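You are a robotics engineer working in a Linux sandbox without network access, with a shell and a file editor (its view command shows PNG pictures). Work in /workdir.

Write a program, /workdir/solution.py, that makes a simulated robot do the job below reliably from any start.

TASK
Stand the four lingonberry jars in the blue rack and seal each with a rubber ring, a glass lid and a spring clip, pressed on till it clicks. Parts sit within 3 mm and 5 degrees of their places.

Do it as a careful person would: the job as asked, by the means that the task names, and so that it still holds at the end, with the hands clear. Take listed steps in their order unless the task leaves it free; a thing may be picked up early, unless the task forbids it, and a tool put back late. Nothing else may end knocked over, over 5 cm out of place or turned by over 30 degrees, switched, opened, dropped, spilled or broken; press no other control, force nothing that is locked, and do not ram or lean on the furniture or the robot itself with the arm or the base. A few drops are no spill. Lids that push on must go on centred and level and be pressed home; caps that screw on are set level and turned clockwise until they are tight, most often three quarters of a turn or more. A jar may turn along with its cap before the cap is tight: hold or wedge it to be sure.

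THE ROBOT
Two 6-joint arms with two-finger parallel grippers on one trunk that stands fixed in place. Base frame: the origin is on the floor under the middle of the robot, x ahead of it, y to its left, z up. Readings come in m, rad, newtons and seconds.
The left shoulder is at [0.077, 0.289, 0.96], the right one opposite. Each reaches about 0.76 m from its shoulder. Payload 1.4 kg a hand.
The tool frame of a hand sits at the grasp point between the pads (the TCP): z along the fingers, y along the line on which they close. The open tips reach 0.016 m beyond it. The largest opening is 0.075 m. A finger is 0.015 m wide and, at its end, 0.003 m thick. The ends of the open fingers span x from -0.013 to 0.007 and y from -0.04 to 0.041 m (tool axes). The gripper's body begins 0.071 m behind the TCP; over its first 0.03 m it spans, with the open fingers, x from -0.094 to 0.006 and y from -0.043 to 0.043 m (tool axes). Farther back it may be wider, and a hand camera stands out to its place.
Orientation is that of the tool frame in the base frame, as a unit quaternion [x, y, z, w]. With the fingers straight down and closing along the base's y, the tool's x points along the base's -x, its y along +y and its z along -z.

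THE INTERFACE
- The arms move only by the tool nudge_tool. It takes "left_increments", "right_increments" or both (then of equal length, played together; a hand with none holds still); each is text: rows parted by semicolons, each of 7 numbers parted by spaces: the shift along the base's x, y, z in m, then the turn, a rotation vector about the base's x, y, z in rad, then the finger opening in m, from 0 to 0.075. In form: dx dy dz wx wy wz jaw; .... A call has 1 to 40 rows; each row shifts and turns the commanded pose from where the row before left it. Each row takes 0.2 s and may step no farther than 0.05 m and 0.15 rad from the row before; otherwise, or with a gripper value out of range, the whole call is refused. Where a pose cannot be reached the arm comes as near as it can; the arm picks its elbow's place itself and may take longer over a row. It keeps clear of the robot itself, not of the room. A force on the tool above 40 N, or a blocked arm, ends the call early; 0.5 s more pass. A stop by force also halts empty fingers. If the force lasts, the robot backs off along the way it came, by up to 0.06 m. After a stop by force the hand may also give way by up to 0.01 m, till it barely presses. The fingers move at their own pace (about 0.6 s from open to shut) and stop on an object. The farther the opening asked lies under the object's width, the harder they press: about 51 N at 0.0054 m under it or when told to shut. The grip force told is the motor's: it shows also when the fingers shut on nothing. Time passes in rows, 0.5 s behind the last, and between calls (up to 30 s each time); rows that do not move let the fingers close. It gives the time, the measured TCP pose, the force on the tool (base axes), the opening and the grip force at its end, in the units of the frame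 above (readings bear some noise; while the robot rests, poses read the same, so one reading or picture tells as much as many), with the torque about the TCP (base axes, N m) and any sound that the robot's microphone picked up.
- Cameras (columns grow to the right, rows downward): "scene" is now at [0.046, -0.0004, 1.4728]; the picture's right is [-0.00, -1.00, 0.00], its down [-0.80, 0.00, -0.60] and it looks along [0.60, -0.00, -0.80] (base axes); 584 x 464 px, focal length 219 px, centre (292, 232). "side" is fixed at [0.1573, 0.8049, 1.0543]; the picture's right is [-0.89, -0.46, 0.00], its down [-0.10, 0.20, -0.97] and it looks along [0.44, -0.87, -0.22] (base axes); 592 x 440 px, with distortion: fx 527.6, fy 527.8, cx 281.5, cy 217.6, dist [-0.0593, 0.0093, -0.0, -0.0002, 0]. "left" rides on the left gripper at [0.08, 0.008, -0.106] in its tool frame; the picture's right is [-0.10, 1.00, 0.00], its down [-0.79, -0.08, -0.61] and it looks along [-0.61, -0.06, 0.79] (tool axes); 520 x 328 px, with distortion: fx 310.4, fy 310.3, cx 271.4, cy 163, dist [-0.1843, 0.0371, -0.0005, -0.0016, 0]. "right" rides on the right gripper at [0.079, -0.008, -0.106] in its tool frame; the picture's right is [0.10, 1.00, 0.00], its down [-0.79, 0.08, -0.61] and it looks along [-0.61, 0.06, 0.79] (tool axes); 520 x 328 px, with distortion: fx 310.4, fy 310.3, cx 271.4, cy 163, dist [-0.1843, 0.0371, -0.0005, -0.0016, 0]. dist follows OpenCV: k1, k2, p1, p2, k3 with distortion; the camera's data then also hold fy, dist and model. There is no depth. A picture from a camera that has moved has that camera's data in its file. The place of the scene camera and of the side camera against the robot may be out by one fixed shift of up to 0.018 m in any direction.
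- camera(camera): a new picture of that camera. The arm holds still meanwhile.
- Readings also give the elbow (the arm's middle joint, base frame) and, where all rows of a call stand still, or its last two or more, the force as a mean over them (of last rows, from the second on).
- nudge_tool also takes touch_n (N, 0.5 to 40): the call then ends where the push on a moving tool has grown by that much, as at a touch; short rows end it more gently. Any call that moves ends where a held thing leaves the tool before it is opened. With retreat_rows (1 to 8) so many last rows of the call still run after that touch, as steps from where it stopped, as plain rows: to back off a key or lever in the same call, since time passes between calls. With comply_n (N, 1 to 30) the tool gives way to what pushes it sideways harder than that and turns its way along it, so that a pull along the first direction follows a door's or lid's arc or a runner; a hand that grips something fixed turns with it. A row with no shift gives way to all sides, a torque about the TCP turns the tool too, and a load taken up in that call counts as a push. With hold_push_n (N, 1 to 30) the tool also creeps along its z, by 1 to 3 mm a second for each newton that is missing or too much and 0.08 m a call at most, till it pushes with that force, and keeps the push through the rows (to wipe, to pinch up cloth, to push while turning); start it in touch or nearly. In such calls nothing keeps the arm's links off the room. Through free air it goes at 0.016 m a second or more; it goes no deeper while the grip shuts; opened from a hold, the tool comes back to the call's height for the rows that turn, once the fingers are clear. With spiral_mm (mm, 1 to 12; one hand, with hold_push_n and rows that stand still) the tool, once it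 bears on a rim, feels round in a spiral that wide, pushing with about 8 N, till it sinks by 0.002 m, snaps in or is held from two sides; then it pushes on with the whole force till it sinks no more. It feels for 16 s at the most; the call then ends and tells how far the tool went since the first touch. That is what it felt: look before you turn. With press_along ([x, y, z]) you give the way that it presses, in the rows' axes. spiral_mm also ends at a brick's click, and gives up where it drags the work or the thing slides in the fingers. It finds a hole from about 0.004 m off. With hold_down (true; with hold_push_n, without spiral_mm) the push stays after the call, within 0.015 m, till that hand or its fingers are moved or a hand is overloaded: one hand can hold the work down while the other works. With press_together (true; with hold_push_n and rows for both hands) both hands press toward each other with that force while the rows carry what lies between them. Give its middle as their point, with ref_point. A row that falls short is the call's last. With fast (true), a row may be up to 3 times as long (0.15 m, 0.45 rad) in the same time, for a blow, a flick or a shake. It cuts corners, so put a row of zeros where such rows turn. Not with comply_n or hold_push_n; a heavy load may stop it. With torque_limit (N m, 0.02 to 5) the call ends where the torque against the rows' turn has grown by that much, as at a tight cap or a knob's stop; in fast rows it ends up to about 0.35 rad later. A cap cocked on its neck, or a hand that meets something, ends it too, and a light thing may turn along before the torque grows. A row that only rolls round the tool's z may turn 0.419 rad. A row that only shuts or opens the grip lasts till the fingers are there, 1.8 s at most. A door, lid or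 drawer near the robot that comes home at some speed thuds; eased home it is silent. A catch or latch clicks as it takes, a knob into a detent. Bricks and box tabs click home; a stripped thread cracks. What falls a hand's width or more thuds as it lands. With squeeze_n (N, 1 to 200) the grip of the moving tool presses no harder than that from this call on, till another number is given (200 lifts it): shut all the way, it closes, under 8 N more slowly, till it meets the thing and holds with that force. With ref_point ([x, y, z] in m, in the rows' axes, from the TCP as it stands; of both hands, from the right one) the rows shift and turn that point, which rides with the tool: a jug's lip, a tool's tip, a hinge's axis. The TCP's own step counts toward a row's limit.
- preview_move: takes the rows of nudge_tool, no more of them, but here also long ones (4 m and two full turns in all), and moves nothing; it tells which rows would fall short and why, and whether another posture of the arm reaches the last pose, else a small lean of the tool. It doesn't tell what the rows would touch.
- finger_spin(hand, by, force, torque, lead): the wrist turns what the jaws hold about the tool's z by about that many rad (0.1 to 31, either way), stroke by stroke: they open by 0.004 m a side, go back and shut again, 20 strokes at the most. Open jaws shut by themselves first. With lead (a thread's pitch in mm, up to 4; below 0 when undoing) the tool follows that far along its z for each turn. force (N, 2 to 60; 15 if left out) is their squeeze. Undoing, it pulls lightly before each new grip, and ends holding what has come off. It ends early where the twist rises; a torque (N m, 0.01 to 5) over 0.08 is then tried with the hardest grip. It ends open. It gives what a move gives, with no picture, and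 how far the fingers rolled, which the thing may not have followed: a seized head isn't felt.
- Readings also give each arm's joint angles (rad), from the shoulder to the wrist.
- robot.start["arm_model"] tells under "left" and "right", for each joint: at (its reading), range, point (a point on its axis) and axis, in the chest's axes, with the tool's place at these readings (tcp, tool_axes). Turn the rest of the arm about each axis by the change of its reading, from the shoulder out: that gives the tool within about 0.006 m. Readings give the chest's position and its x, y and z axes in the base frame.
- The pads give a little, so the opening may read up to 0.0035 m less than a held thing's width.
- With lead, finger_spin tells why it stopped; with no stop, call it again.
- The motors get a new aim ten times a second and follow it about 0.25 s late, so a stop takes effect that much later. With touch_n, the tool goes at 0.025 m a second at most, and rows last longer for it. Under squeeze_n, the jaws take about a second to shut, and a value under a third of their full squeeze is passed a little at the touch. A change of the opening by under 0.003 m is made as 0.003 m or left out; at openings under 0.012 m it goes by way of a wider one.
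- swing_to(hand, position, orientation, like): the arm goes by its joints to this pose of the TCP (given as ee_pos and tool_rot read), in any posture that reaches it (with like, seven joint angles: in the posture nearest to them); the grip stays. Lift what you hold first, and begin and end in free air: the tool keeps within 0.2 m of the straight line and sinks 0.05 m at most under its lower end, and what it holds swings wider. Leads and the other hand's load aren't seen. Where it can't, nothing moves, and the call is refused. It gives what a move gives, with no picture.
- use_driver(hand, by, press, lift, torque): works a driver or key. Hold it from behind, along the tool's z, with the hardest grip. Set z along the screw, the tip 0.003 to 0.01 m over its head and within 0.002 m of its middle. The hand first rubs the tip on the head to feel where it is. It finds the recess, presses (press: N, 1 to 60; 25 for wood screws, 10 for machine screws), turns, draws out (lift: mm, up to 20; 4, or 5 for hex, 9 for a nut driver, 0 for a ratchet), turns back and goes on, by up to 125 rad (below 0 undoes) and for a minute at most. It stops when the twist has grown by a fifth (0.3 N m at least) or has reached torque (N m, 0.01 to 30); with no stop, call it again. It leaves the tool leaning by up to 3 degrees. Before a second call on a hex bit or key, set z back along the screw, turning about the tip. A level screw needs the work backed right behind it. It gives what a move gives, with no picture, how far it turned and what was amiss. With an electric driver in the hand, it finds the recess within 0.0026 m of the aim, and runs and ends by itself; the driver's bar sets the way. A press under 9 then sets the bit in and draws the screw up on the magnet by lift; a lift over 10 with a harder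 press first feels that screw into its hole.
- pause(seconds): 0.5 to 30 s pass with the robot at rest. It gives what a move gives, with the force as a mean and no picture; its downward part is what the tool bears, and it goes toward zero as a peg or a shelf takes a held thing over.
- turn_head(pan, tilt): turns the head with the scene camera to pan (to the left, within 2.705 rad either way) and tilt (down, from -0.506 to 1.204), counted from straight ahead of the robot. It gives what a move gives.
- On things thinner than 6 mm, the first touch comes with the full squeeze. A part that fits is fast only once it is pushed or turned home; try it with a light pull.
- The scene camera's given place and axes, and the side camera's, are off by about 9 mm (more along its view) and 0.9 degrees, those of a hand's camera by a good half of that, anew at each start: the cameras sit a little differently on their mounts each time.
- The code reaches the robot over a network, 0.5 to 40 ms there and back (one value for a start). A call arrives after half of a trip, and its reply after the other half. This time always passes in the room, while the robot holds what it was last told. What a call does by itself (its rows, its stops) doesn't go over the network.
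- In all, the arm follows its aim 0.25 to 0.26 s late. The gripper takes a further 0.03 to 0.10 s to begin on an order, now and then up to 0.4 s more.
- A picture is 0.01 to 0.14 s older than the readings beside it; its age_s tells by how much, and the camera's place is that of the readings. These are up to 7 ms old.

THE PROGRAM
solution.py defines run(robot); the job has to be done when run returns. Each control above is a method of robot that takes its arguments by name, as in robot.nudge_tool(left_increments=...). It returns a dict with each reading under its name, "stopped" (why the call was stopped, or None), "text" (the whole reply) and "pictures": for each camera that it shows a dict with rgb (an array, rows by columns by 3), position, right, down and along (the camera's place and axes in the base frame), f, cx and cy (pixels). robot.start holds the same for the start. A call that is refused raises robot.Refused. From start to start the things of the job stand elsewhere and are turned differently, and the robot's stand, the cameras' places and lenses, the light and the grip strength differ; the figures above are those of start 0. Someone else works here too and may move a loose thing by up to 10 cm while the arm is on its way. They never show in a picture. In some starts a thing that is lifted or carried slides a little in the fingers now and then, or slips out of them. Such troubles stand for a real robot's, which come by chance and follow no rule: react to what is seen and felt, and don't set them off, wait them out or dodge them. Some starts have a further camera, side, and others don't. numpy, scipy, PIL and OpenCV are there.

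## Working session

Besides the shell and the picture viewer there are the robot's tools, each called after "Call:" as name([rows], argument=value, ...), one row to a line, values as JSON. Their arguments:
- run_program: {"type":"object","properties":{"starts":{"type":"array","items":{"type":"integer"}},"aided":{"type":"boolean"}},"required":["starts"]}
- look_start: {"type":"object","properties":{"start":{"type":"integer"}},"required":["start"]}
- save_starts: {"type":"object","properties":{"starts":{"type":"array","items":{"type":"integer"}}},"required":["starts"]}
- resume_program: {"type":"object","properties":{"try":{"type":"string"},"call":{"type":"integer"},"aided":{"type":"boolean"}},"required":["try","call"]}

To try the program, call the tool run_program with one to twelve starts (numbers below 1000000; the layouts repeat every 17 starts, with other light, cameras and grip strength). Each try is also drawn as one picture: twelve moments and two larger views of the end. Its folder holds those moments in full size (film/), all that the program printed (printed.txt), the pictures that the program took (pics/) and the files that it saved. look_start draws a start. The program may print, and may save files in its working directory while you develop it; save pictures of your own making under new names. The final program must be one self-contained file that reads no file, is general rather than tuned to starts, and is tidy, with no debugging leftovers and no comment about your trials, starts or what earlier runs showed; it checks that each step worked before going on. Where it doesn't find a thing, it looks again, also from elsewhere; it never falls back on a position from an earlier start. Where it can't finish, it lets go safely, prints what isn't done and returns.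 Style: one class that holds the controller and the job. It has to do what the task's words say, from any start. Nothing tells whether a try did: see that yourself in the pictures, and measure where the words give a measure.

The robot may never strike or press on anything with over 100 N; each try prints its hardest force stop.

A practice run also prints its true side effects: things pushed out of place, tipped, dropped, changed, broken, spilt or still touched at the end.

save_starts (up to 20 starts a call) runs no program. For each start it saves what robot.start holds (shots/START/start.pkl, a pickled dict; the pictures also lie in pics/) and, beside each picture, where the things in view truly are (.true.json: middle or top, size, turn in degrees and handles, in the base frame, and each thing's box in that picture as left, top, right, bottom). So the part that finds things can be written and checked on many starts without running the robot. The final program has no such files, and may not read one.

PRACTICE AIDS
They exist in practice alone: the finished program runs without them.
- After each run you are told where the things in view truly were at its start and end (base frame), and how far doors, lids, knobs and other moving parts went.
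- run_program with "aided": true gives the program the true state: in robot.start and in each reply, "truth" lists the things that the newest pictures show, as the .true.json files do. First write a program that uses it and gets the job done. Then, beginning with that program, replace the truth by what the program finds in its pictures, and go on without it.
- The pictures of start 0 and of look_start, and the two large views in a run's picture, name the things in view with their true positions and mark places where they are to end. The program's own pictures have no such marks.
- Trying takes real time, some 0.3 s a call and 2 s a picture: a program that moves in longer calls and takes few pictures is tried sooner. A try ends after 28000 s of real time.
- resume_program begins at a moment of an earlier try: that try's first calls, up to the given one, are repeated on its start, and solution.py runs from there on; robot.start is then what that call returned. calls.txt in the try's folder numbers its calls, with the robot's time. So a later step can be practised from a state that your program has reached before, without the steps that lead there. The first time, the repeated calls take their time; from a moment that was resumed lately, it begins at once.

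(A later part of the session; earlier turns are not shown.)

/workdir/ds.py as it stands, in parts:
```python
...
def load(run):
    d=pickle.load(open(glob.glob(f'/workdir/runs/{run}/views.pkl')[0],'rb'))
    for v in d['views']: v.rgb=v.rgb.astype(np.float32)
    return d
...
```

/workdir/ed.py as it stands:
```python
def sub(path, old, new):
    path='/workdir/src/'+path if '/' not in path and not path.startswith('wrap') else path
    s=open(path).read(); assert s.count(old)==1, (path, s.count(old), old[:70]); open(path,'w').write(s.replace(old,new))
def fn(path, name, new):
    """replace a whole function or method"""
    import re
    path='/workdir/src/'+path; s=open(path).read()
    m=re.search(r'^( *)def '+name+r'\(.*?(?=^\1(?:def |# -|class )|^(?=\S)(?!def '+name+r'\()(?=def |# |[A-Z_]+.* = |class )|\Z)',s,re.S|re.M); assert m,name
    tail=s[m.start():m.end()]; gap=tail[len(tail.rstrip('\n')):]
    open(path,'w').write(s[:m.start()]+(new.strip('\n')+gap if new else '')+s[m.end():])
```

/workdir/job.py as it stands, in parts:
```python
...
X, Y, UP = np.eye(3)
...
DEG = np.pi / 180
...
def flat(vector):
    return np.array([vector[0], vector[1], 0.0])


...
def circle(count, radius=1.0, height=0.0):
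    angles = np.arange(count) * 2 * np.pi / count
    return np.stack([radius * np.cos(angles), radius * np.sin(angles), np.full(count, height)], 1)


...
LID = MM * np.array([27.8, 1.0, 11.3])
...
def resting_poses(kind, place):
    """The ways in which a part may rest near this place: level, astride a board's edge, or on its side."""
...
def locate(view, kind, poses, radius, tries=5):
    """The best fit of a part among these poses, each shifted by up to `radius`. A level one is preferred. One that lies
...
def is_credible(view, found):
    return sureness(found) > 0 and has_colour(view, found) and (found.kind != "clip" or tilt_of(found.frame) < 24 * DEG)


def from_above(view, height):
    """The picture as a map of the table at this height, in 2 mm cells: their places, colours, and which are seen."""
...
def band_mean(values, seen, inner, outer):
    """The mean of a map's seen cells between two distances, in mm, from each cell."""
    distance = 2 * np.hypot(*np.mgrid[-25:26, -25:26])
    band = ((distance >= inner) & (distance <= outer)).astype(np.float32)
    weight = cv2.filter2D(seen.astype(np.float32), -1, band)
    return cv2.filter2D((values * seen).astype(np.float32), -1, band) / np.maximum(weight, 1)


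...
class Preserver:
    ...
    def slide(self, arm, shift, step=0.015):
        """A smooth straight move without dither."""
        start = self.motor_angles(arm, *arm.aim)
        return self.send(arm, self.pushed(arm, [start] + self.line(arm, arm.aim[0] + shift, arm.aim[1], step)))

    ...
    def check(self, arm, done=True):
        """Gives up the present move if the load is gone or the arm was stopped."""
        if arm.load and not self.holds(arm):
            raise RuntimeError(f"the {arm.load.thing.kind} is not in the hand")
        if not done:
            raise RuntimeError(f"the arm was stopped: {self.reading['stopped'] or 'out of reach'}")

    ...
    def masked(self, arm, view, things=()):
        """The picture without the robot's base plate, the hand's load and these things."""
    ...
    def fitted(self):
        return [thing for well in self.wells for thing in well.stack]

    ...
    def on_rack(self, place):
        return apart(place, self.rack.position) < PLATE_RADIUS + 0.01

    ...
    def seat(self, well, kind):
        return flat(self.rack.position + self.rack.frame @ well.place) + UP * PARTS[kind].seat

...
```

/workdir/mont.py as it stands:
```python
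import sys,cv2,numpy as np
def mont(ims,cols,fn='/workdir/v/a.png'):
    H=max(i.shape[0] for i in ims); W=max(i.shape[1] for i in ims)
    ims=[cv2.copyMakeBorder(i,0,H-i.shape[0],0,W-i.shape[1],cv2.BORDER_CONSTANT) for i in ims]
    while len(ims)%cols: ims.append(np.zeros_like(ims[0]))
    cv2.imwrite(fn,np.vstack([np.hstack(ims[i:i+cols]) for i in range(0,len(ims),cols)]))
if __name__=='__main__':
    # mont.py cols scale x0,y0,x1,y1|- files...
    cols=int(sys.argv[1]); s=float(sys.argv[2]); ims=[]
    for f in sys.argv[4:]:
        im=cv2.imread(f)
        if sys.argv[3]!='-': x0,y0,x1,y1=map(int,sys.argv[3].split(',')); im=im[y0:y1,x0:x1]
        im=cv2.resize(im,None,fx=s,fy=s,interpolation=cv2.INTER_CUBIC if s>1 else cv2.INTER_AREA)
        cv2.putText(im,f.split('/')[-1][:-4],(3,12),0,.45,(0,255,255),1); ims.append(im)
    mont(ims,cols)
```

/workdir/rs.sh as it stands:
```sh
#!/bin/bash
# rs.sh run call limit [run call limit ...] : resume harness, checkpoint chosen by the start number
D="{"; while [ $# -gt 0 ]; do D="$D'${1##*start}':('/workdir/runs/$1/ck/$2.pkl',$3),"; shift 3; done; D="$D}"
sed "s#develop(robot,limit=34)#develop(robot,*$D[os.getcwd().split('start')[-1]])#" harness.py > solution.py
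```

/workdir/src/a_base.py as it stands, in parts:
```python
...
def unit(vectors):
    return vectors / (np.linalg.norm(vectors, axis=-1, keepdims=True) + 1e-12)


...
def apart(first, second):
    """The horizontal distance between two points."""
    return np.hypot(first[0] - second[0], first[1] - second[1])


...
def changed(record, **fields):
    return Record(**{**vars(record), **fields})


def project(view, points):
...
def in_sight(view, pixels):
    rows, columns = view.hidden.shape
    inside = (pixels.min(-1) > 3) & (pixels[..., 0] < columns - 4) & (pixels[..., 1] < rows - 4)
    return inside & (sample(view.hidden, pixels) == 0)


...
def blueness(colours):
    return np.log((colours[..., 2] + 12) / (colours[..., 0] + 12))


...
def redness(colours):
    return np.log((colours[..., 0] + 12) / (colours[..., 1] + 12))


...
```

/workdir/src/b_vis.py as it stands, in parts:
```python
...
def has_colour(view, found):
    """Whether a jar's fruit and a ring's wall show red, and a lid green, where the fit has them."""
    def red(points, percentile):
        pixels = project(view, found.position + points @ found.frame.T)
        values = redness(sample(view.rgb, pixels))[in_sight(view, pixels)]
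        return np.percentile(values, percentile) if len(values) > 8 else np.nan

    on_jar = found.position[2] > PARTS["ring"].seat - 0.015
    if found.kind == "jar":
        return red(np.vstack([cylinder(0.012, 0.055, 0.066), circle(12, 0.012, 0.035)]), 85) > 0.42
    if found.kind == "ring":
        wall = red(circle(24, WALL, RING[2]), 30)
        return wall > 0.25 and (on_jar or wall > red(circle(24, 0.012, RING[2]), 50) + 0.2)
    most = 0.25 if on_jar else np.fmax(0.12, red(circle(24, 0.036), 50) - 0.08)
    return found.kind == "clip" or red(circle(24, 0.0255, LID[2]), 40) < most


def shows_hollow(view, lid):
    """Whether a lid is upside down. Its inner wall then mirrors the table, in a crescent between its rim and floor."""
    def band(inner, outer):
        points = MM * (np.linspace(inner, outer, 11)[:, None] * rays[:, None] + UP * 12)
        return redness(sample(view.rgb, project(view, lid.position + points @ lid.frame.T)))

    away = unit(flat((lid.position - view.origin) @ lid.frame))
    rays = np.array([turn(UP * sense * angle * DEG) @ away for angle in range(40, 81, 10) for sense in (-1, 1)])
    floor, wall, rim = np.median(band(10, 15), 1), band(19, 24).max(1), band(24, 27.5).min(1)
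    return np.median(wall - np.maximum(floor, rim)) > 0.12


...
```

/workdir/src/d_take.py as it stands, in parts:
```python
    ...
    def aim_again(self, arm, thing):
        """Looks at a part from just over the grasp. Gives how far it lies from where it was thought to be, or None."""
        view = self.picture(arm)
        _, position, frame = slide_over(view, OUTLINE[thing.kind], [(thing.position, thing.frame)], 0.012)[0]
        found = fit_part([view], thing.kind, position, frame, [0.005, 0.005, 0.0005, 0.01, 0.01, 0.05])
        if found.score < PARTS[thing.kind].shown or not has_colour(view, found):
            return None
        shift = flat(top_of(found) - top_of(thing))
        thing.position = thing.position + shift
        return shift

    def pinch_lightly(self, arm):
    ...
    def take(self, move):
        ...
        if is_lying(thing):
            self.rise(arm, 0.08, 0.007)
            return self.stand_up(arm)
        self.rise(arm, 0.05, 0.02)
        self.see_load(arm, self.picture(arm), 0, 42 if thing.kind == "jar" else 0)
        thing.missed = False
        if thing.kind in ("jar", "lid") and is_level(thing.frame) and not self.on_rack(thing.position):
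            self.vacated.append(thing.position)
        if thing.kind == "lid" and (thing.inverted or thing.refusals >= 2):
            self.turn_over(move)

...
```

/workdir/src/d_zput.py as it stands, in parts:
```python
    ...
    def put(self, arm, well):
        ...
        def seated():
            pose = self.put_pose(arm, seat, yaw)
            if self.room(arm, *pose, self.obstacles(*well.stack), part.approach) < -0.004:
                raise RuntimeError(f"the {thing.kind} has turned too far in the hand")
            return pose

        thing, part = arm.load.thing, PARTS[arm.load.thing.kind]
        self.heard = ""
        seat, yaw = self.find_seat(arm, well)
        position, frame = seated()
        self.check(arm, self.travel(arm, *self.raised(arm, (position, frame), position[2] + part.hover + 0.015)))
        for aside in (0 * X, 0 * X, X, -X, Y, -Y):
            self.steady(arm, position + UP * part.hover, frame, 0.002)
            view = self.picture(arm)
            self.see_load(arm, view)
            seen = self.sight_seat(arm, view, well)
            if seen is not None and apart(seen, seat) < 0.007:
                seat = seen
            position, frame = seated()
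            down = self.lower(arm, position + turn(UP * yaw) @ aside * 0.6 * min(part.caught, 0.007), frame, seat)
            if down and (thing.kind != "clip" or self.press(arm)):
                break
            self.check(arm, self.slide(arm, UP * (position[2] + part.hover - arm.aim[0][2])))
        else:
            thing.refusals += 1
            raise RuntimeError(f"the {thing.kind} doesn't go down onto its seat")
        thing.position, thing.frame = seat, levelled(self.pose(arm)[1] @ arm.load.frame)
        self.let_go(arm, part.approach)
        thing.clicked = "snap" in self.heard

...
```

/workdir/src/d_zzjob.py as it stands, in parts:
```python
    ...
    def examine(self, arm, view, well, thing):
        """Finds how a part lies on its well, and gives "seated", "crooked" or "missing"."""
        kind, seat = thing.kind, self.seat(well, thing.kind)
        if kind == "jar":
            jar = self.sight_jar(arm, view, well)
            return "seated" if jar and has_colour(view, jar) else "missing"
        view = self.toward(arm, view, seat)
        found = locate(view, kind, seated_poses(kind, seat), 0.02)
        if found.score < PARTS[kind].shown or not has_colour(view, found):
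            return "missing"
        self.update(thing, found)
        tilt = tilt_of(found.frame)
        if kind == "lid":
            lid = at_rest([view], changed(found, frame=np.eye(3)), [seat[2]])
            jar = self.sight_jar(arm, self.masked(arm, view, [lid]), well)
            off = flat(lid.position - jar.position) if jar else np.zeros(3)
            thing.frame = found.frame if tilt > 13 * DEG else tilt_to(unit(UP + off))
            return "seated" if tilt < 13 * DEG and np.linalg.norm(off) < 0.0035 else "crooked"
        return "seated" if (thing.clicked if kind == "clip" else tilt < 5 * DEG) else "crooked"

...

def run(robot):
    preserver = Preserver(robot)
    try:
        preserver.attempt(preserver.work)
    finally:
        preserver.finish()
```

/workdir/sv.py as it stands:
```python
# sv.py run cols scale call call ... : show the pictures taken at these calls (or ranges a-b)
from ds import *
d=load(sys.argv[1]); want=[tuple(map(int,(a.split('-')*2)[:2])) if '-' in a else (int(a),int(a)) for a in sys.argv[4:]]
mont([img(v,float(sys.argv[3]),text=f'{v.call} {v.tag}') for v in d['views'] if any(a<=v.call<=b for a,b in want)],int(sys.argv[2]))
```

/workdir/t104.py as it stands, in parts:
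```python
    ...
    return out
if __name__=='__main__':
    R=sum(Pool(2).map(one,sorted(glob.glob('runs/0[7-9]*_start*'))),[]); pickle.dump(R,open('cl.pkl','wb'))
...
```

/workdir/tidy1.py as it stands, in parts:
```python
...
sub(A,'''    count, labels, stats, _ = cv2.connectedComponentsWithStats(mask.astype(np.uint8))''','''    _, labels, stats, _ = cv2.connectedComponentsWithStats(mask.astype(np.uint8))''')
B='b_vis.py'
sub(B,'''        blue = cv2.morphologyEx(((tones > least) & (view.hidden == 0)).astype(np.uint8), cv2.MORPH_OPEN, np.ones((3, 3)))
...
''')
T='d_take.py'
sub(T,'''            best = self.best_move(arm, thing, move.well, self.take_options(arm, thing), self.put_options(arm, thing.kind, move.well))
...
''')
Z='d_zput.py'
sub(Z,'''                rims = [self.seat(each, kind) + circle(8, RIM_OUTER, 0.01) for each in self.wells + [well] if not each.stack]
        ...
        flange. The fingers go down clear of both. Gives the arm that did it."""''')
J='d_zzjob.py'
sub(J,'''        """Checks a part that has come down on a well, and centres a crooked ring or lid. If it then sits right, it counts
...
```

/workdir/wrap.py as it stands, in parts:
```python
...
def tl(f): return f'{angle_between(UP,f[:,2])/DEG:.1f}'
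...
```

```bash
cd /workdir && python3 - <<'E'
import pickle
for r in pickle.load(open('/workdir/cl.pkl','rb')):
    if r[2]!='bare' and r[7]>.12: print(r[:5],[round(x,2) for x in r[5:]])
from ed import *
sub('b_vis.py','''    """Whether a jar's fruit and a ring's wall show red, and a lid green, where the fit has them."""''','''    """Whether a jar's fruit and a ring's wall show red, and a lid green, where the fit has them. On a jar, a lid hides
    the fruit."""''')
sub('b_vis.py','''    most = 0.25 if on_jar else np.fmax(0.12, red(circle(24, 0.036), 50) - 0.08)
    return found.kind == "clip" or red(circle(24, 0.0255, LID[2]), 40) < most
''','''    if found.kind == "lid" and on_jar:
        return not red(circle(24, 0.012, LID[2]), 50) > 0.35
    most = np.fmax(0.12, red(circle(24, 0.036), 50) - 0.08)
    return found.kind == "clip" or red(circle(24, 0.0255, LID[2]), 40) < most
''')
sub('b_vis.py','np.maximum(floor, rim)) > 0.12','np.maximum(floor, rim)) > 0.1')
sub('d_take.py','''        thing.position = thing.position + shift
        return shift''','''        thing.position = thing.position + shift
        thing.inverted |= thing.kind == "lid" and shows_hollow(view, thing)
        return shift''')
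sub('d_take.py','thing.refusals >= 2','thing.refusals >= 10')
sub('d_zput.py','''            position, frame = seated()
            down =''','''            if thing.kind == "clip" and not has_colour(view, well.stack[-1]):
                raise RuntimeError("the lid has come off its jar")
            position, frame = seated()
            down =''')
sub('d_zput.py','''                break
            self.check(arm, self.slide(arm, UP * (position[2] + part.hover - arm.aim[0][2])))
        else:
            thing.refusals += 1
''','''                break
            thing.refusals += 1
            self.check(arm, self.slide(arm, UP * (position[2] + part.hover - arm.aim[0][2])))
        else:
''')
sub('d_zzjob.py','''and gives "seated", "crooked" or "missing"."""''','''and gives "seated", "crooked", "inverted" or "missing". A lid that its
        seat has refused and that lies level but too high is upside down."""''')
sub('d_zzjob.py','''            return "seated" if tilt < 13 * DEG and np.linalg.norm(off) < 0.0035 else "crooked"
''','''            if tilt > 13 * DEG or np.linalg.norm(off) > 0.0035:
                return "crooked"
            thing.inverted = thing.refusals >= 2 and found.position[2] > seat[2] + 0.0045
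            return "inverted" if thing.inverted else "seated"
''')
E
sed -n 1,26p src/d_zzjob.py
```

```text
('077_start5001', 708, 'clip', False, 0.0) [0.02, 0.28, 0.65, 0.69]
('077_start5001', 720, 'clip', False, 0.0) [0.1, 0.2, 0.82, 0.86]
('077_start5001', 732, 'clip', False, 0.0) [0.15, 0.25, 0.86, 0.88]
('077_start5001', 753, 'lid', False, 0.32) [0.32, 0.23, 0.71, 0.67]
('077_start5001', 757, 'lid', False, 0.35) [-0.02, 0.05, 0.6, 0.64]
('080_start1015', 657, 'clip', True, 0.0) [0.07, 0.07, 0.18, 0.13]
('096_start4105', 730, 'clip', True, 0.0) [0.18, 0.2, 0.14, 0.07]
('096_start4111', 972, 'clip', False, 0.0) [0.15, 0.76, 0.75, 0.82]

    # ------------------------------------------------------------ the job

    def examine(self, arm, view, well, thing):
        """Finds how a part lies on its well, and gives "seated", "crooked", "inverted" or "missing". A lid that its
        seat has refused and that lies level but too high is upside down."""
        kind, seat = thing.kind, self.seat(well, thing.kind)
        if kind == "jar":
            jar = self.sight_jar(arm, view, well)
            return "seated" if jar and has_colour(view, jar) else "missing"
        view = self.toward(arm, view, seat)
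        found = locate(view, kind, seated_poses(kind, seat), 0.02)
        if found.score < PARTS[kind].shown or not has_colour(view, found):
            return "missing"
        self.update(thing, found)
        tilt = tilt_of(found.frame)
        if kind == "lid":
            lid = at_rest([view], changed(found, frame=np.eye(3)), [seat[2]])
            jar = self.sight_jar(arm, self.masked(arm, view, [lid]), well)
            off = flat(lid.position - jar.position) if jar else np.zeros(3)
            thing.frame = found.frame if tilt > 13 * DEG else tilt_to(unit(UP + off))
            if tilt > 13 * DEG or np.linalg.norm(off) > 0.0035:
                return "crooked"
            thing.inverted = thing.refusals >= 2 and found.position[2] > seat[2] + 0.0045
            return "inverted" if thing.inverted else "seated"
        return "seated" if (thing.clicked if kind == "clip" else tilt < 5 * DEG) else "crooked"
```

```bash
cd /workdir && python3 - <<'E'
from ed import *
sub('d_zzjob.py','thing.inverted = thing.refusals','thing.inverted |= thing.refusals')
sub('d_zput.py','''well.stack[-1]):
                raise''','''well.stack[-1]):
                well.failures += 1
                raise''')
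E
./build.sh; cat build.sh harness.py; ls runs/096_start4111/ck; ./rs.sh 096_start4111 627 15 && sed -i 's/^def run(robot):/import job\njob.shows_hollow=lambda *a:False\ndef run(robot):/' solution.py; cat solution.py
```

```text
#!/bin/bash
cd /workdir; cat src/a_base.py src/b_vis.py src/c_arm.py $(ls src/d_*.py 2>/dev/null) > job.py; python3 -m py_compile job.py
import os; os.environ['OMP_NUM_THREADS']=os.environ['OPENBLAS_NUM_THREADS']='1'
import sys; sys.path.insert(0,'/workdir')
from wrap import *
def run(robot): develop(robot,limit=34)
1021.pkl
106.pkl
139.pkl
168.pkl
204.pkl
235.pkl
325.pkl
400.pkl
449.pkl
518.pkl
557.pkl
599.pkl
627.pkl
691.pkl
71.pkl
723.pkl
761.pkl
885.pkl
984.pkl
import os; os.environ['OMP_NUM_THREADS']=os.environ['OPENBLAS_NUM_THREADS']='1'
import sys; sys.path.insert(0,'/workdir')
from wrap import *
import job
job.shows_hollow=lambda *a:False
def run(robot): develop(robot,*{'4111':('/workdir/runs/096_start4111/ck/627.pkl',15),}[os.getcwd().split('start')[-1]])
```

Call:
resume_program(try="096_start4111", call=627, aided=true)

```text
start 4111: the program ran to its end; ended at 1274 s after 190 calls; force stops 0; side effects: none; picture: runs/097_start4111/film.png
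truly, at the start (base frame, m): preserving rack middle [0.479, -0.063, 0.759], turned 179.0 degrees; lingonberry jar middle [0.558, 0.339, 0.786], turned -87.0 degrees; rubber ring middle [0.569, 0.139, 0.767], turned -87.0 degrees; glass lid middle [0.616, 0.251, 0.754], turned -20.0 degrees; lingonberry jar middle [0.576, -0.407, 0.786], turned -91.0 degrees; rubber ring middle [0.566, -0.264, 0.767], turned -88.0 degrees; glass lid middle [0.489, -0.373, 0.756], turned 95.0 degrees; lingonberry jar middle [0.378, 0.445, 0.768], turned 0.0 degrees; rubber ring middle [0.399, 0.13, 0.767], turned -87.0 degrees; glass lid middle [0.473, 0.335, 0.756], turned -87.0 degrees; lingonberry jar middle [0.369, -0.394, 0.786], turned -158.0 degrees; rubber ring middle [0.396, -0.269, 0.767], turned -88.0 degrees; glass lid middle [0.486, -0.467, 0.756], turned -88.0 degrees; spring clip middle [0.47, 0.237, 0.772], turned -162.0 degrees; spring clip middle [0.487, -0.264, 0.772], turned -63.0 degrees; spring clip middle [0.359, 0.256, 0.77], turned -142.0 degrees
truly, at the end (base frame, m): preserving rack middle [0.479, -0.063, 0.759], turned 179.0 degrees; lingonberry jar middle [0.531, -0.014, 0.784], turned -125.0 degrees; rubber ring middle [0.431, -0.013, 0.813], turned -132.0 degrees; glass lid middle [0.468, 0.033, 0.754], turned 148.0 degrees; lingonberry jar middle [0.529, -0.113, 0.784], turned -41.0 degrees; rubber ring middle [0.53, -0.114, 0.813], turned -81.0 degrees; glass lid middle [0.429, -0.111, 0.821], turned 146.0 degrees; lingonberry jar middle [0.431, -0.013, 0.784], turned -104.0 degrees; rubber ring middle [0.531, -0.015, 0.813], turned -140.0 degrees; glass lid middle [0.493, 0.083, 0.755], turned 173.0 degrees; lingonberry jar middle [0.429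, -0.112, 0.784], turned -111.0 degrees; rubber ring middle [0.43, -0.112, 0.813], turned -33.0 degrees; glass lid middle [0.53, -0.113, 0.821], turned -31.0 degrees; spring clip middle [0.472, 0.236, 0.772], turned -160.0 degrees; spring clip middle [0.489, -0.264, 0.772], turned -64.0 degrees; spring clip middle [0.36, 0.255, 0.77], turned -143.0 degrees
```

```bash
cd /workdir && cut -c1-170 runs/097_start4111/out.txt | grep -v " again\| in err" | tail -n +22; python3 sv.py 097_start4111 4 0.7 683-790
```

```text
[679 1053s]  jar ('(0.4 -2.9 0.2)', 0.75)
[682 1060s]  lower False load off seat (0.9 -5.6 7.2)
[683 1061s] TROUBLE the lid doesn't go down onto its seat
[684 1064s]   ! left ['stopped in row 7 (left hand): the held thing left the tool; the commanded pose is now the measured one']
[684 1064s] TROUBLE the lid is not in the hand
[691 1070s]  NOT SEEN [0.5276 0.1467 0.75  ] tilt 0.0 score 0.84 ([0.491, 0.083, 0.754], 163)
[695 1073s]  survey {'jar': 4, 'ring': 4, 'lid': 4, 'clip': 4}
[695 1073s] === step 14 lid known 2 plan 0.8s left [0.495 0.087 0.745] tilt 17.4 cost 2.6 lean 30 yaw -86 side 0
[699 1082s]  seen [0.4984 0.0865 0.7488] tilt 17.0 score 0.84 ([0.491, 0.083, 0.754], 163)
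[707 1095s]  load (6.7 -0.0 17.8) d (-0.9 -0.0 2.8) pitch 29.9 roll -0.0 score 0.58/0.49 w 0.0554
[711 1101s]  load (6.1 -0.1 19.7) d (-0.7 -0.1 1.9) pitch 30.6 roll 0.2 score 0.63/0.52 w 0.0554
[711 1101s]  jar ('(0.4 -2.3 -1.8)', 0.7)
[715 1106s]  load (6.1 -0.1 19.7) d (0.8 -0.4 -1.2) pitch 31.2 roll 1.5 score 0.64/0.60 w 0.0554
[715 1106s]  jar ('(0.6 -3.3 -0.6)', 0.7)
[718 1114s]  lower False load off seat (2.5 -3.2 5.9)
[721 1117s]  load (6.6 -0.6 18.8) d (0.6 -0.4 -0.9) pitch 31.6 roll 0.8 score 0.62/0.48 w 0.0554
[721 1117s]  jar ('(1.0 -2.3 -0.6)', 0.7)
[723 1122s]  lower False load off seat (4.8 -3.4 6.6)
[726 1125s]  load (6.6 -0.6 18.8) d (-0.0 -0.0 0.0) pitch 31.9 roll 1.4 score 0.62/0.61 w 0.0554
[726 1125s]  jar ('(1.3 -2.2 -0.4)', 0.69)
[728 1131s]  lower False load off seat (6.4 -5.3 6.3)
[732 1136s]  load (7.0 -0.4 18.3) d (0.3 0.2 -0.5) pitch 32.8 roll 1.1 score 0.63/0.52 w 0.0554
[732 1136s]  jar ('(1.7 -2.4 -0.8)', 0.68)
[734 1142s]  lower False load off seat (3.6 -2.3 7.4)
[737 1145s]  load (7.0 -0.4 18.3) d (-0.2 0.4 0.4) pitch 33.1 roll 0.0 score 0.58/0.60 w 0.0554
[737 1145s]  jar ('(0.9 -3.1 -0.8)', 0.67)
[741 1155s]  lower False load off seat (7.8 -3.4 7.3)
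[744 1158s]  load (6.6 -0.2 19.0) d (-0.3 0.2 0.7) pitch 33.9 roll 0.2 score 0.60/0.44 w 0.0554
[744 1158s]  jar ('(0.6 -3.2 -0.5)', 0.68)
[747 1167s]  lower False load off seat (2.7 -7.4 6.2)
[748 1168s] TROUBLE the lid doesn't go down onto its seat
[756 1183s]  SET DOWN lid [0.5   0.083 0.751] tilt 0.3 lean 34 calls 8
[764 1194s]  EXAMINE ring seated tilt 0.4 0.95 (-0.3 -0.8 0.7) truth (0.813, 0, '(0.0 0.0)')
[764 1194s] === step 15 lid known 2 plan 0.8s left [0.628 0.258 0.739] tilt 18.1 cost 5.0 lean 40 yaw -4 side 0
[768 1201s]  seen [0.6297 0.2537 0.7431] tilt 15.3 score 0.82 ([0.619, 0.254, 0.754], 16)
[777 1216s]  load (4.3 2.2 25.8) d (-4.5 2.2 9.7) pitch 41.1 roll -1.5 score 0.57/0.38 w 0.0554
[781 1222s]  load (4.3 2.2 25.8) d (-0.7 0.6 1.9) pitch 41.4 roll -2.3 score 0.44/0.40 w 0.0554
[781 1222s]  jar ('(1.8 -1.6 -1.3)', 0.62)
[785 1228s]  load (6.1 -0.4 25.3) d (1.8 -2.6 -0.5) pitch 42.5 roll -0.7 score 0.42/0.32 w 0.0554
[785 1228s]  jar ('(2.3 -3.0 -1.1)', 0.6)
[789 1237s]  lower True load off seat (3.2 -1.3 0.4)
[795 1244s]  EXAMINE lid missing tilt 0.0 0.82 (2.3 -3.0 -1.1) truth (0.821, 0, '(-1.0 -99.0)')
[803 1254s]  EXAMINE lid missing tilt 0.0 0.82 (2.6 -2.1 -1.1) truth (0.821, 0, '(-1.0 -99.0)')
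[807 1258s]  survey {'jar': 4, 'ring': 4, 'lid': 3, 'clip': 4}
[813 1269s]  survey {'jar': 4, 'ring': 4, 'lid': 3, 'clip': 4}
[817 1274s]  survey {'jar': 4, 'ring': 4, 'lid': 3, 'clip': 4}
[817 1274s] === step 16 lid known 1 plan 0.6s left [0.5   0.083 0.751] tilt 0.3 cost 1.9 lean 15 yaw -86 side 0
[817 1274s] LIMIT
[817 1274s] stacks [3, 2, 3, 2]
[817 1274s] real 395
```

View /workdir/v/a.png

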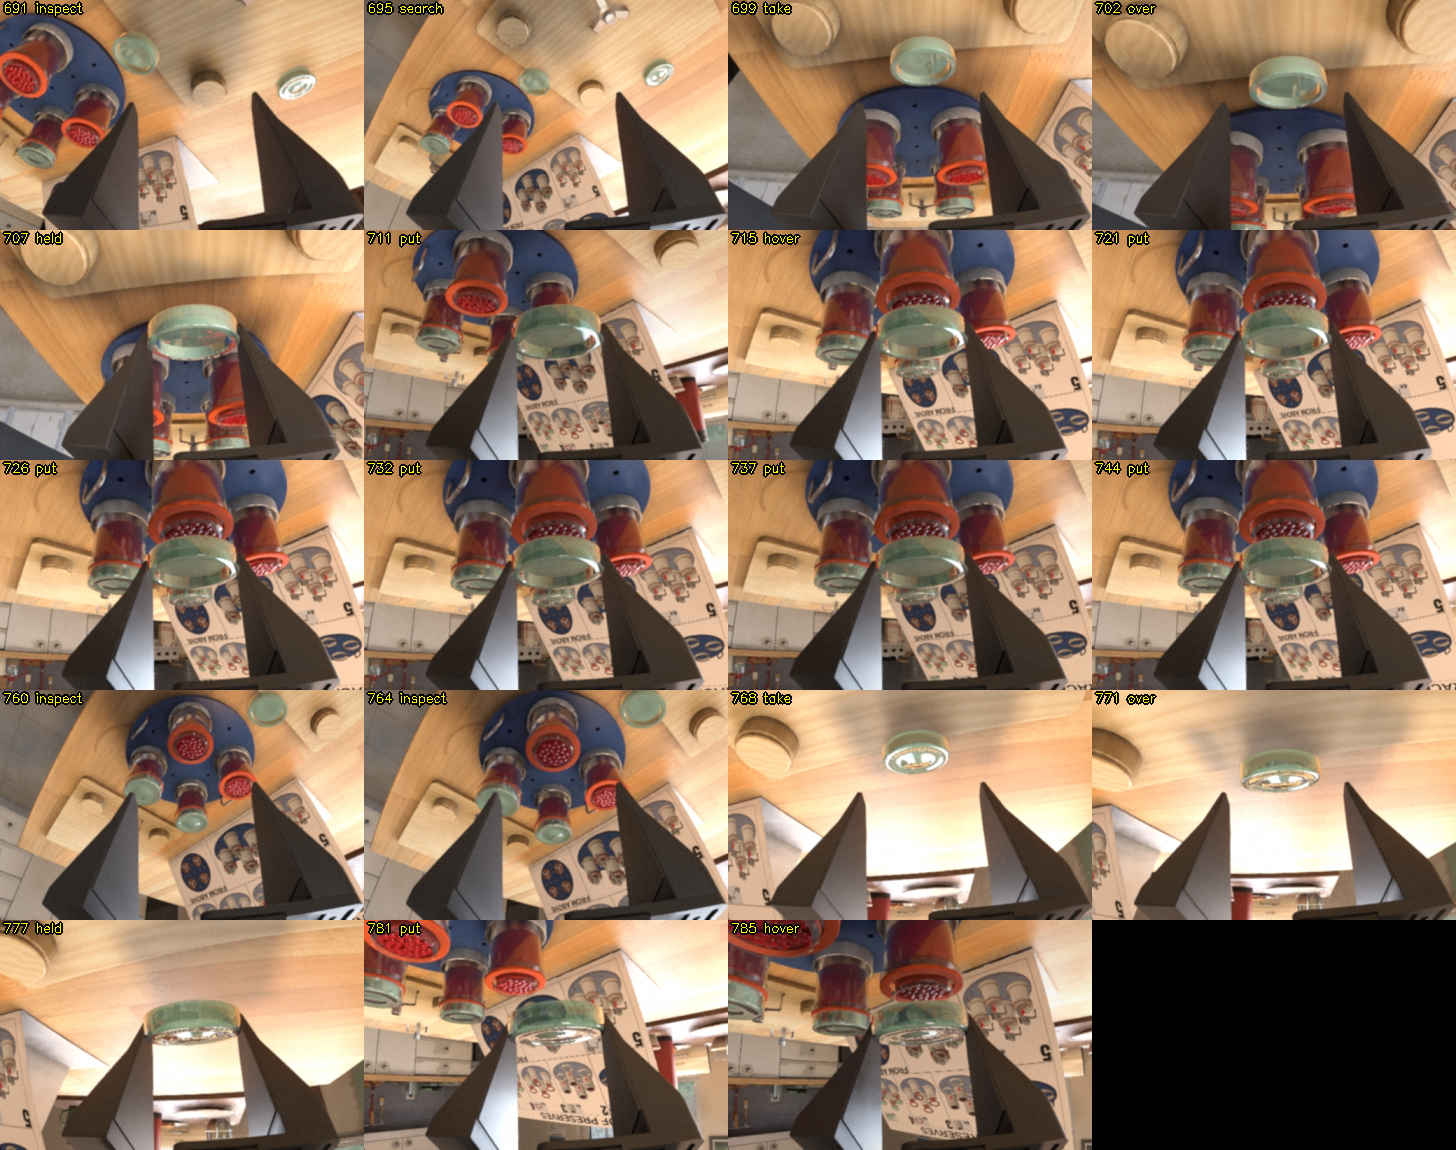

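```bash
cd /workdir && awk -F'[][ ]' '$2>=764 && $2<=800' runs/097_start4111/out.txt | cut -c1-170; python3 sv.py 097_start4111 3 0.9 785-817
```

```text
[764 1194s]  EXAMINE ring seated tilt 0.4 0.95 (-0.3 -0.8 0.7) truth (0.813, 0, '(0.0 0.0)')
[764 1194s] === step 15 lid known 2 plan 0.8s left [0.628 0.258 0.739] tilt 18.1 cost 5.0 lean 40 yaw -4 side 0
[768 1201s]  seen [0.6297 0.2537 0.7431] tilt 15.3 score 0.82 ([0.619, 0.254, 0.754], 16)
[771 1207s]  again (1.9 -2.7 0.0)
[773 1211s]  in err (0.4 -1.6 0.9)
[777 1216s]  load (4.3 2.2 25.8) d (-4.5 2.2 9.7) pitch 41.1 roll -1.5 score 0.57/0.38 w 0.0554
[781 1222s]  load (4.3 2.2 25.8) d (-0.7 0.6 1.9) pitch 41.4 roll -2.3 score 0.44/0.40 w 0.0554
[781 1222s]  jar ('(1.8 -1.6 -1.3)', 0.62)
[785 1228s]  load (6.1 -0.4 25.3) d (1.8 -2.6 -0.5) pitch 42.5 roll -0.7 score 0.42/0.32 w 0.0554
[785 1228s]  jar ('(2.3 -3.0 -1.1)', 0.6)
[789 1237s]  lower True load off seat (3.2 -1.3 0.4)
[795 1244s]  EXAMINE lid missing tilt 0.0 0.82 (2.3 -3.0 -1.1) truth (0.821, 0, '(-1.0 -99.0)')
```

View /workdir/v/a.png

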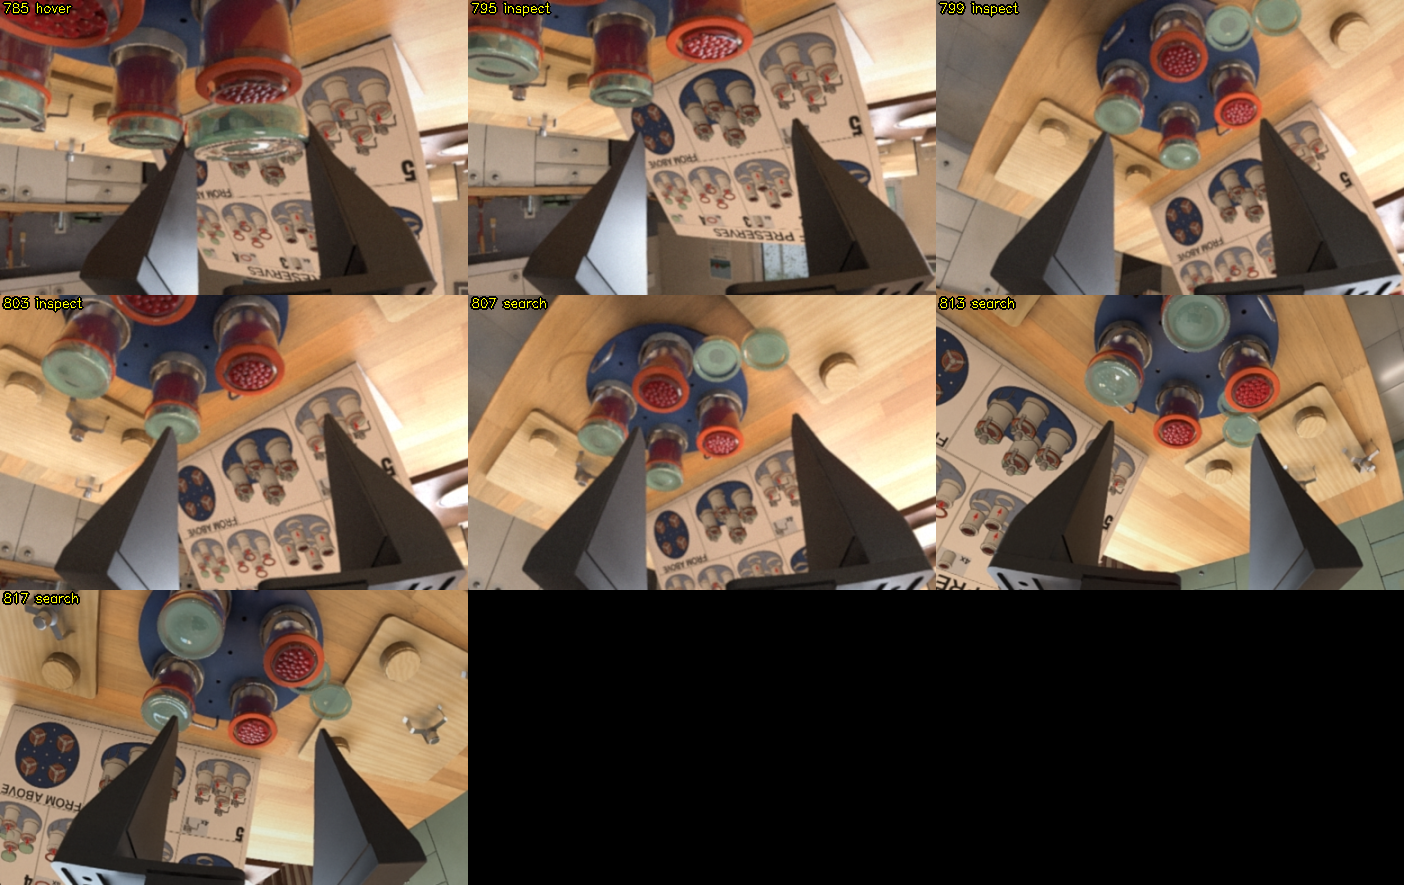

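```bash
cd /workdir && grep -n "def redness" -A8 src/a_base.py; cat > t105.py <<'E'
from ds import *
def sus(view,new):
    places, colours, seen = from_above(view, 0.757)
    if not seen.any(): return []
    red = np.clip(redness(colours), -0.15, 1.1); blue=blueness(colours)
    likeness = band_mean(np.maximum(red,blue) if new else red, seen, 32, 40) - band_mean(red, seen, 0, 26) - 0.02
    likeness *= band_mean(blue, seen, 0, 26) < 0.35
    likeness = likeness * seen
    peaks = (likeness > 0) & (likeness == cv2.dilate(likeness, np.ones((35, 35))))
    o=np.argsort(-likeness[peaks]); return [(p[:2].round(3).tolist(),round(float(l),2)) for p,l in zip(places[peaks][o],likeness[peaks][o])][:8]
if __name__=='__main__':
  d=load('097_start4111')
  for v in d['views']:
    if v.call in(799,807,817):
        s=pickle.loads(v.snap); p=Preserver.__new__(Preserver); p.things=s['things']; p.rack=s['rack']; p.wells=s['wells']
        w=p.masked(changed(s['arms'][0],load=None),v,p.fitted())
        for new in(0,1):
            S=sus(w,new); print(v.call,new,S[:5])
        for q,l in S[:3]:
            f=locate(w,'lid',resting_poses('lid',np.r_[q,.757]),.012,4); print('    ',f.position.round(3),tl(f.frame),round(f.score,2),is_credible(w,f))
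E
python3 t105.py
```

```text
461:def redness(colours):
462-    return np.log((colours[..., 0] + 12) / (colours[..., 1] + 12))
463-
464-
465-def greenness(colours):
466-    return -redness(colours)
467-
468-
469-# Drums are (radius, bottom, top) in their part's frame. A clip's leg is a strip along a profile of (radius, 0, height).
799 0 [([0.498, 0.09], 0.23), ([0.496, -0.138], 0.19), ([0.562, -0.07], 0.19), ([0.508, 0.016], 0.17), ([0.398, -0.052], 0.15)]
799 1 [([0.536, -0.072], 0.48), ([0.446, -0.076], 0.46), ([0.508, -0.132], 0.42), ([0.498, -0.018], 0.29), ([0.472, 0.03], 0.29)]
     [ 0.548 -0.085  0.749] 18.6 0.35 False
     [ 0.44  -0.098  0.748] 16.5 0.26 False
     [ 0.51  -0.129  0.749] 13.5 0.33 False
807 0 [([0.4, -0.052], 0.22), ([0.5, 0.09], 0.22), ([0.518, 0.022], 0.16), ([0.562, -0.086], 0.1), ([0.686, -0.112], 0.08)]
807 1 [([0.472, -0.112], 0.48), ([0.474, -0.114], 0.48), ([0.52, -0.072], 0.47), ([0.5, -0.028], 0.44), ([0.41, -0.07], 0.41)]
     [ 0.479 -0.092  0.741] 0.5 0.0 False
     [ 0.473 -0.097  0.74 ] 0.0 0.0 False
     [ 0.529 -0.098  0.755] 4.3 0.52 False
817 0 [([0.512, 0.01], 0.28), ([0.508, -0.142], 0.28), ([0.558, -0.058], 0.24), ([0.498, 0.082], 0.23), ([0.712, -0.164], 0.15)]
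817 1 [([0.536, -0.072], 0.45), ([0.438, -0.148], 0.4), ([0.498, -0.146], 0.39), ([0.508, 0.01], 0.35), ([0.416, -0.084], 0.28)]
     [ 0.554 -0.065  0.752] 5.6 0.27 False
     [ 0.457 -0.139  0.755] 3.7 0.38 False
     [ 0.509 -0.141  0.749] 32.5 0.39 False
```

```bash
cd /workdir && grep -n "def blueness" -A3 src/a_base.py; cat > t106.py <<'E'
from ds import *
from multiprocessing import Pool
def sus(view,new):
    places, colours, seen = from_above(view, 0.757)
    if not seen.any(): return []
    red = np.clip(redness(colours), -0.15, 1.1)
    if new:
        other = np.maximum(red, redness(colours[..., ::-1]))
        likeness = band_mean(np.minimum(other, new), seen, 32, 40) - band_mean(other, seen, 0, 26) - 0.02
    else:
        likeness = band_mean(red, seen, 32, 40) - band_mean(red, seen, 0, 26) - 0.02
        likeness *= band_mean(blueness(colours), seen, 0, 26) < 0.35
    likeness = likeness * seen
    peaks = (likeness > 0) & (likeness == cv2.dilate(likeness, np.ones((35, 35))))
    return list(places[peaks][np.argsort(-likeness[peaks])])
def one(d):
    out=[]
    try: D=pickle.load(open(d+'/views.pkl','rb'))
    except Exception: return out
    for v in D['views']:
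        if v.tag not in('search','inspect') or not hasattr(v,'snap') or (v.tag=='inspect' and '4111' not in d): continue
        s=pickle.loads(v.snap); p=Preserver.__new__(Preserver); p.things=s['things']; p.rack=s['rack']; p.wells=s['wells']
        v=changed(v,rgb=v.rgb.astype(np.float32)); w=p.masked(changed(s['arms'][0],load=None),v,p.fitted())
        T=[np.array(t['centre']) for t in v.truth if 'lid' in t['name'] and t['centre'][2]<.78]
        T=[c for c in T if in_sight(w,project(w,c+circle(6,.02))).all() and unit(c-w.origin)[2]<-.58 and unit(c-w.origin)@w.axes[:,2]>.63]
        if not T: continue
        S=[sus(w,n) for n in(0,0.3,0.5,2)]
        for c in T: out.append((d[5:],v.call,bool(p.on_rack(c)),[min([i for i,q in enumerate(s) if apart(q,c)<.022]+[99]) for s in S],[len(s) for s in S]))
    return out
if __name__=='__main__':
    R=sum(Pool(2).map(one,sorted(glob.glob('runs/0[5-9]*_start*'))),[])
    for on in(False,True):
        A=np.array([r[3] for r in R if r[2]==on]); print(on,len(A),'top4',(A<4).mean(0).round(3),'top8',(A<8).mean(0).round(3),'n',np.mean([r[4] for r in R if r[2]==on],0).round(1))
    print([r[:2]+(r[3],) for r in R if r[2]])
    print([r[:2]+(r[3],) for r in R if not r[2] and (r[3][0]<8)!=(r[3][1]<8)])
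E
time python3 t106.py
```

```text
366:def blueness(colours):
367-    return np.log((colours[..., 2] + 12) / (colours[..., 0] + 12))
368-
369-
False 699 top4 [0.77  0.821 0.807 0.768] top8 [0.814 0.83  0.823 0.81 ] n [24.2 20.8 24.2 24.5]
True 5 top4 [0.6 1.  1.  1. ] top8 [0.6 1.  1.  1. ] n [19.2 18.8 20.8 20.8]
[('063_start23', 508, [0, 0, 0, 0]), ('063_start23', 613, [0, 0, 0, 0]), ('096_start4111', 984, [1, 0, 0, 0]), ('097_start4111', 799, [99, 0, 0, 0]), ('097_start4111', 807, [99, 0, 0, 0])]
[('051_start33', 32, [10, 1, 4, 6]), ('063_start68', 48, [99, 0, 1, 99]), ('063_start68', 52, [5, 99, 99, 99]), ('069_start112', 45, [13, 0, 6, 10]), ('074_start310', 65, [8, 7, 13, 12]), ('074_start316', 45, [12, 2, 13, 16]), ('075_start17234', 45, [9, 5, 8, 10]), ('075_start48113', 45, [9, 2, 5, 7]), ('075_start90455', 53, [10, 4, 6, 8]), ('075_start90455', 57, [2, 99, 1, 1]), ('080_start1007', 53, [13, 2, 6, 10]), ('080_start1007', 65, [12, 2, 3, 7]), ('080_start1007', 69, [9, 1, 2, 6]), ('089_start3009', 59, [11, 5, 13, 12]), ('096_start4101', 59, [99, 0, 0, 99])]
real	1m46.570s
user	2m49.048s
sys	0m7.499s
```

```bash
cd /workdir && cat > t107.py <<'E'
from ds import *
from multiprocessing import Pool
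def one(d):
    out=[]
    try: D=pickle.load(open(d+'/views.pkl','rb'))
    except Exception: return out
    for v in D['views']:
        if v.tag!='search' or not hasattr(v,'snap'): continue
        s=pickle.loads(v.snap); v=changed(v,rgb=v.rgb.astype(np.float32))
        T=[np.array(t['centre']) for t in v.truth if 'lid' in t['name'] and t['centre'][2]<.78]
        T=[c for c in T if in_sight(v,project(v,c+circle(6,.02))).all() and unit(c-v.origin)[2]<-.58 and unit(c-v.origin)@v.axes[:,2]>.63]
        if not T: continue
        places, colours, seen = from_above(v, 0.757)
        red = np.clip(redness(colours), -0.15, 1.1); other = np.maximum(red, redness(colours[..., ::-1]))
        inn=band_mean(other,seen,0,26); outer=band_mean(np.minimum(other,.3),seen,32,40); inn0=band_mean(red,seen,0,26); out0=band_mean(red,seen,32,40)
        for c in T:
            near=(np.linalg.norm((places-c)[...,:2],axis=2)<.03)&seen
            if near.any():
                i=np.argmax(np.where(near,outer-inn,-9)); out.append((d[5:]+v.arm[0],v.call,float(inn.flat[i]),float((outer-inn).flat[i]),float((out0-inn0)[near].max())))
    return out
if __name__=='__main__':
    R=sum(Pool(2).map(one,sorted(glob.glob('runs/0[5-9]*_start*'))),[])
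    A=np.array([r[2:] for r in R]); print(np.percentile(A,[0,1,5,50,95,99,100],axis=0).round(2))
    print([(r[0],r[1],np.round(r[2:],2).tolist()) for r in sorted(R,key=lambda r:r[3])[:14]])
E
time python3 t107.py
```

```text
[[-0.13  0.04  0.08]
 [-0.12  0.07  0.1 ]
 [-0.11  0.11  0.15]
 [-0.06  0.25  0.27]
 [ 0.02  0.32  0.34]
 [ 0.06  0.34  0.37]
 [ 0.14  0.35  0.4 ]]
[('097_start4111r', 813, [0.14, 0.04, 0.22]), ('074_start310r', 65, [-0.02, 0.04, 0.08]), ('069_start111r', 65, [-0.03, 0.05, 0.09]), ('063_start55r', 37, [-0.01, 0.06, 0.11]), ('074_start310r', 53, [-0.02, 0.06, 0.14]), ('051_start33r', 32, [-0.03, 0.07, 0.1]), ('074_start316r', 90, [-0.05, 0.07, 0.18]), ('080_start1007r', 53, [-0.03, 0.07, 0.09]), ('069_start111r', 85, [-0.03, 0.07, 0.12]), ('080_start1012r', 45, [-0.02, 0.07, 0.09]), ('074_start321r', 53, [-0.04, 0.08, 0.17]), ('089_start3009l', 59, [-0.04, 0.08, 0.1]), ('074_start310r', 69, [-0.03, 0.08, 0.19]), ('069_start112r', 45, [-0.03, 0.08, 0.08])]
real	0m41.068s
user	1m3.663s
sys	0m4.899s
```

```bash
cd /workdir && sed -i 's/other = np.maximum(red, redness(colours\[..., ::-1\]))/other = np.maximum(red, redness(colours[..., ::-1]) - new[1])/; s/np.minimum(other, new)/np.minimum(other, new[0])/; s/for n in(0,0.3,0.5,2)/for n in(0,(0.3,0.1),(0.35,0.1),(0.3,0.05))/' t106.py && python3 t106.py
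```

```text
False 699 top4 [0.77  0.833 0.831 0.831] top8 [0.814 0.834 0.834 0.834] n [24.2 20.6 22.2 20.8]
True 5 top4 [0.6 1.  1.  1. ] top8 [0.6 1.  1.  1. ] n [19.2 18.8 19.8 19.6]
[('063_start23', 508, [0, 0, 0, 0]), ('063_start23', 613, [0, 0, 0, 0]), ('096_start4111', 984, [1, 0, 0, 0]), ('097_start4111', 799, [99, 1, 1, 0]), ('097_start4111', 807, [99, 0, 0, 0])]
[('051_start33', 32, [10, 1, 1, 1]), ('063_start55', 37, [10, 2, 2, 4]), ('063_start68', 48, [99, 0, 0, 0]), ('069_start112', 45, [13, 0, 1, 0]), ('074_start310', 53, [9, 1, 1, 1]), ('074_start310', 65, [8, 1, 2, 5]), ('074_start316', 45, [12, 1, 1, 2]), ('075_start17234', 45, [9, 2, 3, 2]), ('075_start48113', 45, [9, 1, 1, 1]), ('075_start90455', 53, [10, 4, 4, 3]), ('075_start90455', 57, [2, 99, 99, 99]), ('080_start1007', 53, [13, 2, 4, 1]), ('080_start1007', 65, [12, 2, 2, 2]), ('080_start1007', 69, [9, 0, 0, 1]), ('089_start3009', 59, [11, 0, 0, 1]), ('096_start4101', 59, [99, 0, 0, 0])]
```

```bash
cd /workdir && python3 - <<'E'
from ed import *
sub('b_vis.py','''        likeness = band_mean(red, seen, 32, 40) - band_mean(red, seen, 0, 26) - 0.02
        likeness *= band_mean(blueness(colours), seen, 0, 26) < 0.35
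''','''        not_green = np.maximum(red, redness(colours[..., ::-1]) - 0.1)
        likeness = band_mean(np.minimum(not_green, 0.3), seen, 32, 40) - band_mean(not_green, seen, 0, 26) - 0.02
''')
E
./build.sh; ls runs/097_start4111/ck; ./rs.sh 097_start4111 817 26
```

```text
627.pkl
695.pkl
764.pkl
817.pkl
```

Call:
resume_program(try="097_start4111", call=817, aided=true)

```text
start 4111: the program ran to its end; ended at 2279 s after 580 calls; force stops 0; side effects: none; picture: runs/098_start4111/film.png
truly, at the start (base frame, m): preserving rack middle [0.479, -0.063, 0.759], turned 179.0 degrees; lingonberry jar middle [0.558, 0.339, 0.786], turned -87.0 degrees; rubber ring middle [0.569, 0.139, 0.767], turned -87.0 degrees; glass lid middle [0.616, 0.251, 0.754], turned -20.0 degrees; lingonberry jar middle [0.576, -0.407, 0.786], turned -91.0 degrees; rubber ring middle [0.566, -0.264, 0.767], turned -88.0 degrees; glass lid middle [0.489, -0.373, 0.756], turned 95.0 degrees; lingonberry jar middle [0.378, 0.445, 0.768], turned 0.0 degrees; rubber ring middle [0.399, 0.13, 0.767], turned -87.0 degrees; glass lid middle [0.473, 0.335, 0.756], turned -87.0 degrees; lingonberry jar middle [0.369, -0.394, 0.786], turned -158.0 degrees; rubber ring middle [0.396, -0.269, 0.767], turned -88.0 degrees; glass lid middle [0.486, -0.467, 0.756], turned -88.0 degrees; spring clip middle [0.47, 0.237, 0.772], turned -162.0 degrees; spring clip middle [0.487, -0.264, 0.772], turned -63.0 degrees; spring clip middle [0.359, 0.256, 0.77], turned -142.0 degrees
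truly, at the end (base frame, m): preserving rack middle [0.479, -0.063, 0.759], turned 179.0 degrees; lingonberry jar middle [0.53, -0.015, 0.784], turned -128.0 degrees; rubber ring middle [0.43, -0.012, 0.813], turned -131.0 degrees; glass lid middle [0.43, -0.012, 0.821], turned -166.0 degrees; lingonberry jar middle [0.529, -0.115, 0.784], turned -41.0 degrees; rubber ring middle [0.529, -0.115, 0.813], turned -81.0 degrees; glass lid middle [0.429, -0.112, 0.821], turned 145.0 degrees; lingonberry jar middle [0.43, -0.012, 0.784], turned -103.0 degrees; rubber ring middle [0.529, -0.015, 0.813], turned -147.0 degrees; glass lid middle [0.577, -0.006, 0.766], turned 15.0 degrees; lingonberry jar middle [0.429, -0.113, 0.784], turned -111.0 degrees; rubber ring middle [0.43, -0.113, 0.813], turned -34.0 degrees; glass lid middle [0.53, -0.115, 0.821], turned -32.0 degrees; spring clip middle [0.466, 0.24, 0.772], turned 108.0 degrees; spring clip middle [0.433, -0.108, 0.826], turned -41.0 degrees; spring clip middle [0.431, -0.019, 0.826], turned -176.0 degrees
```

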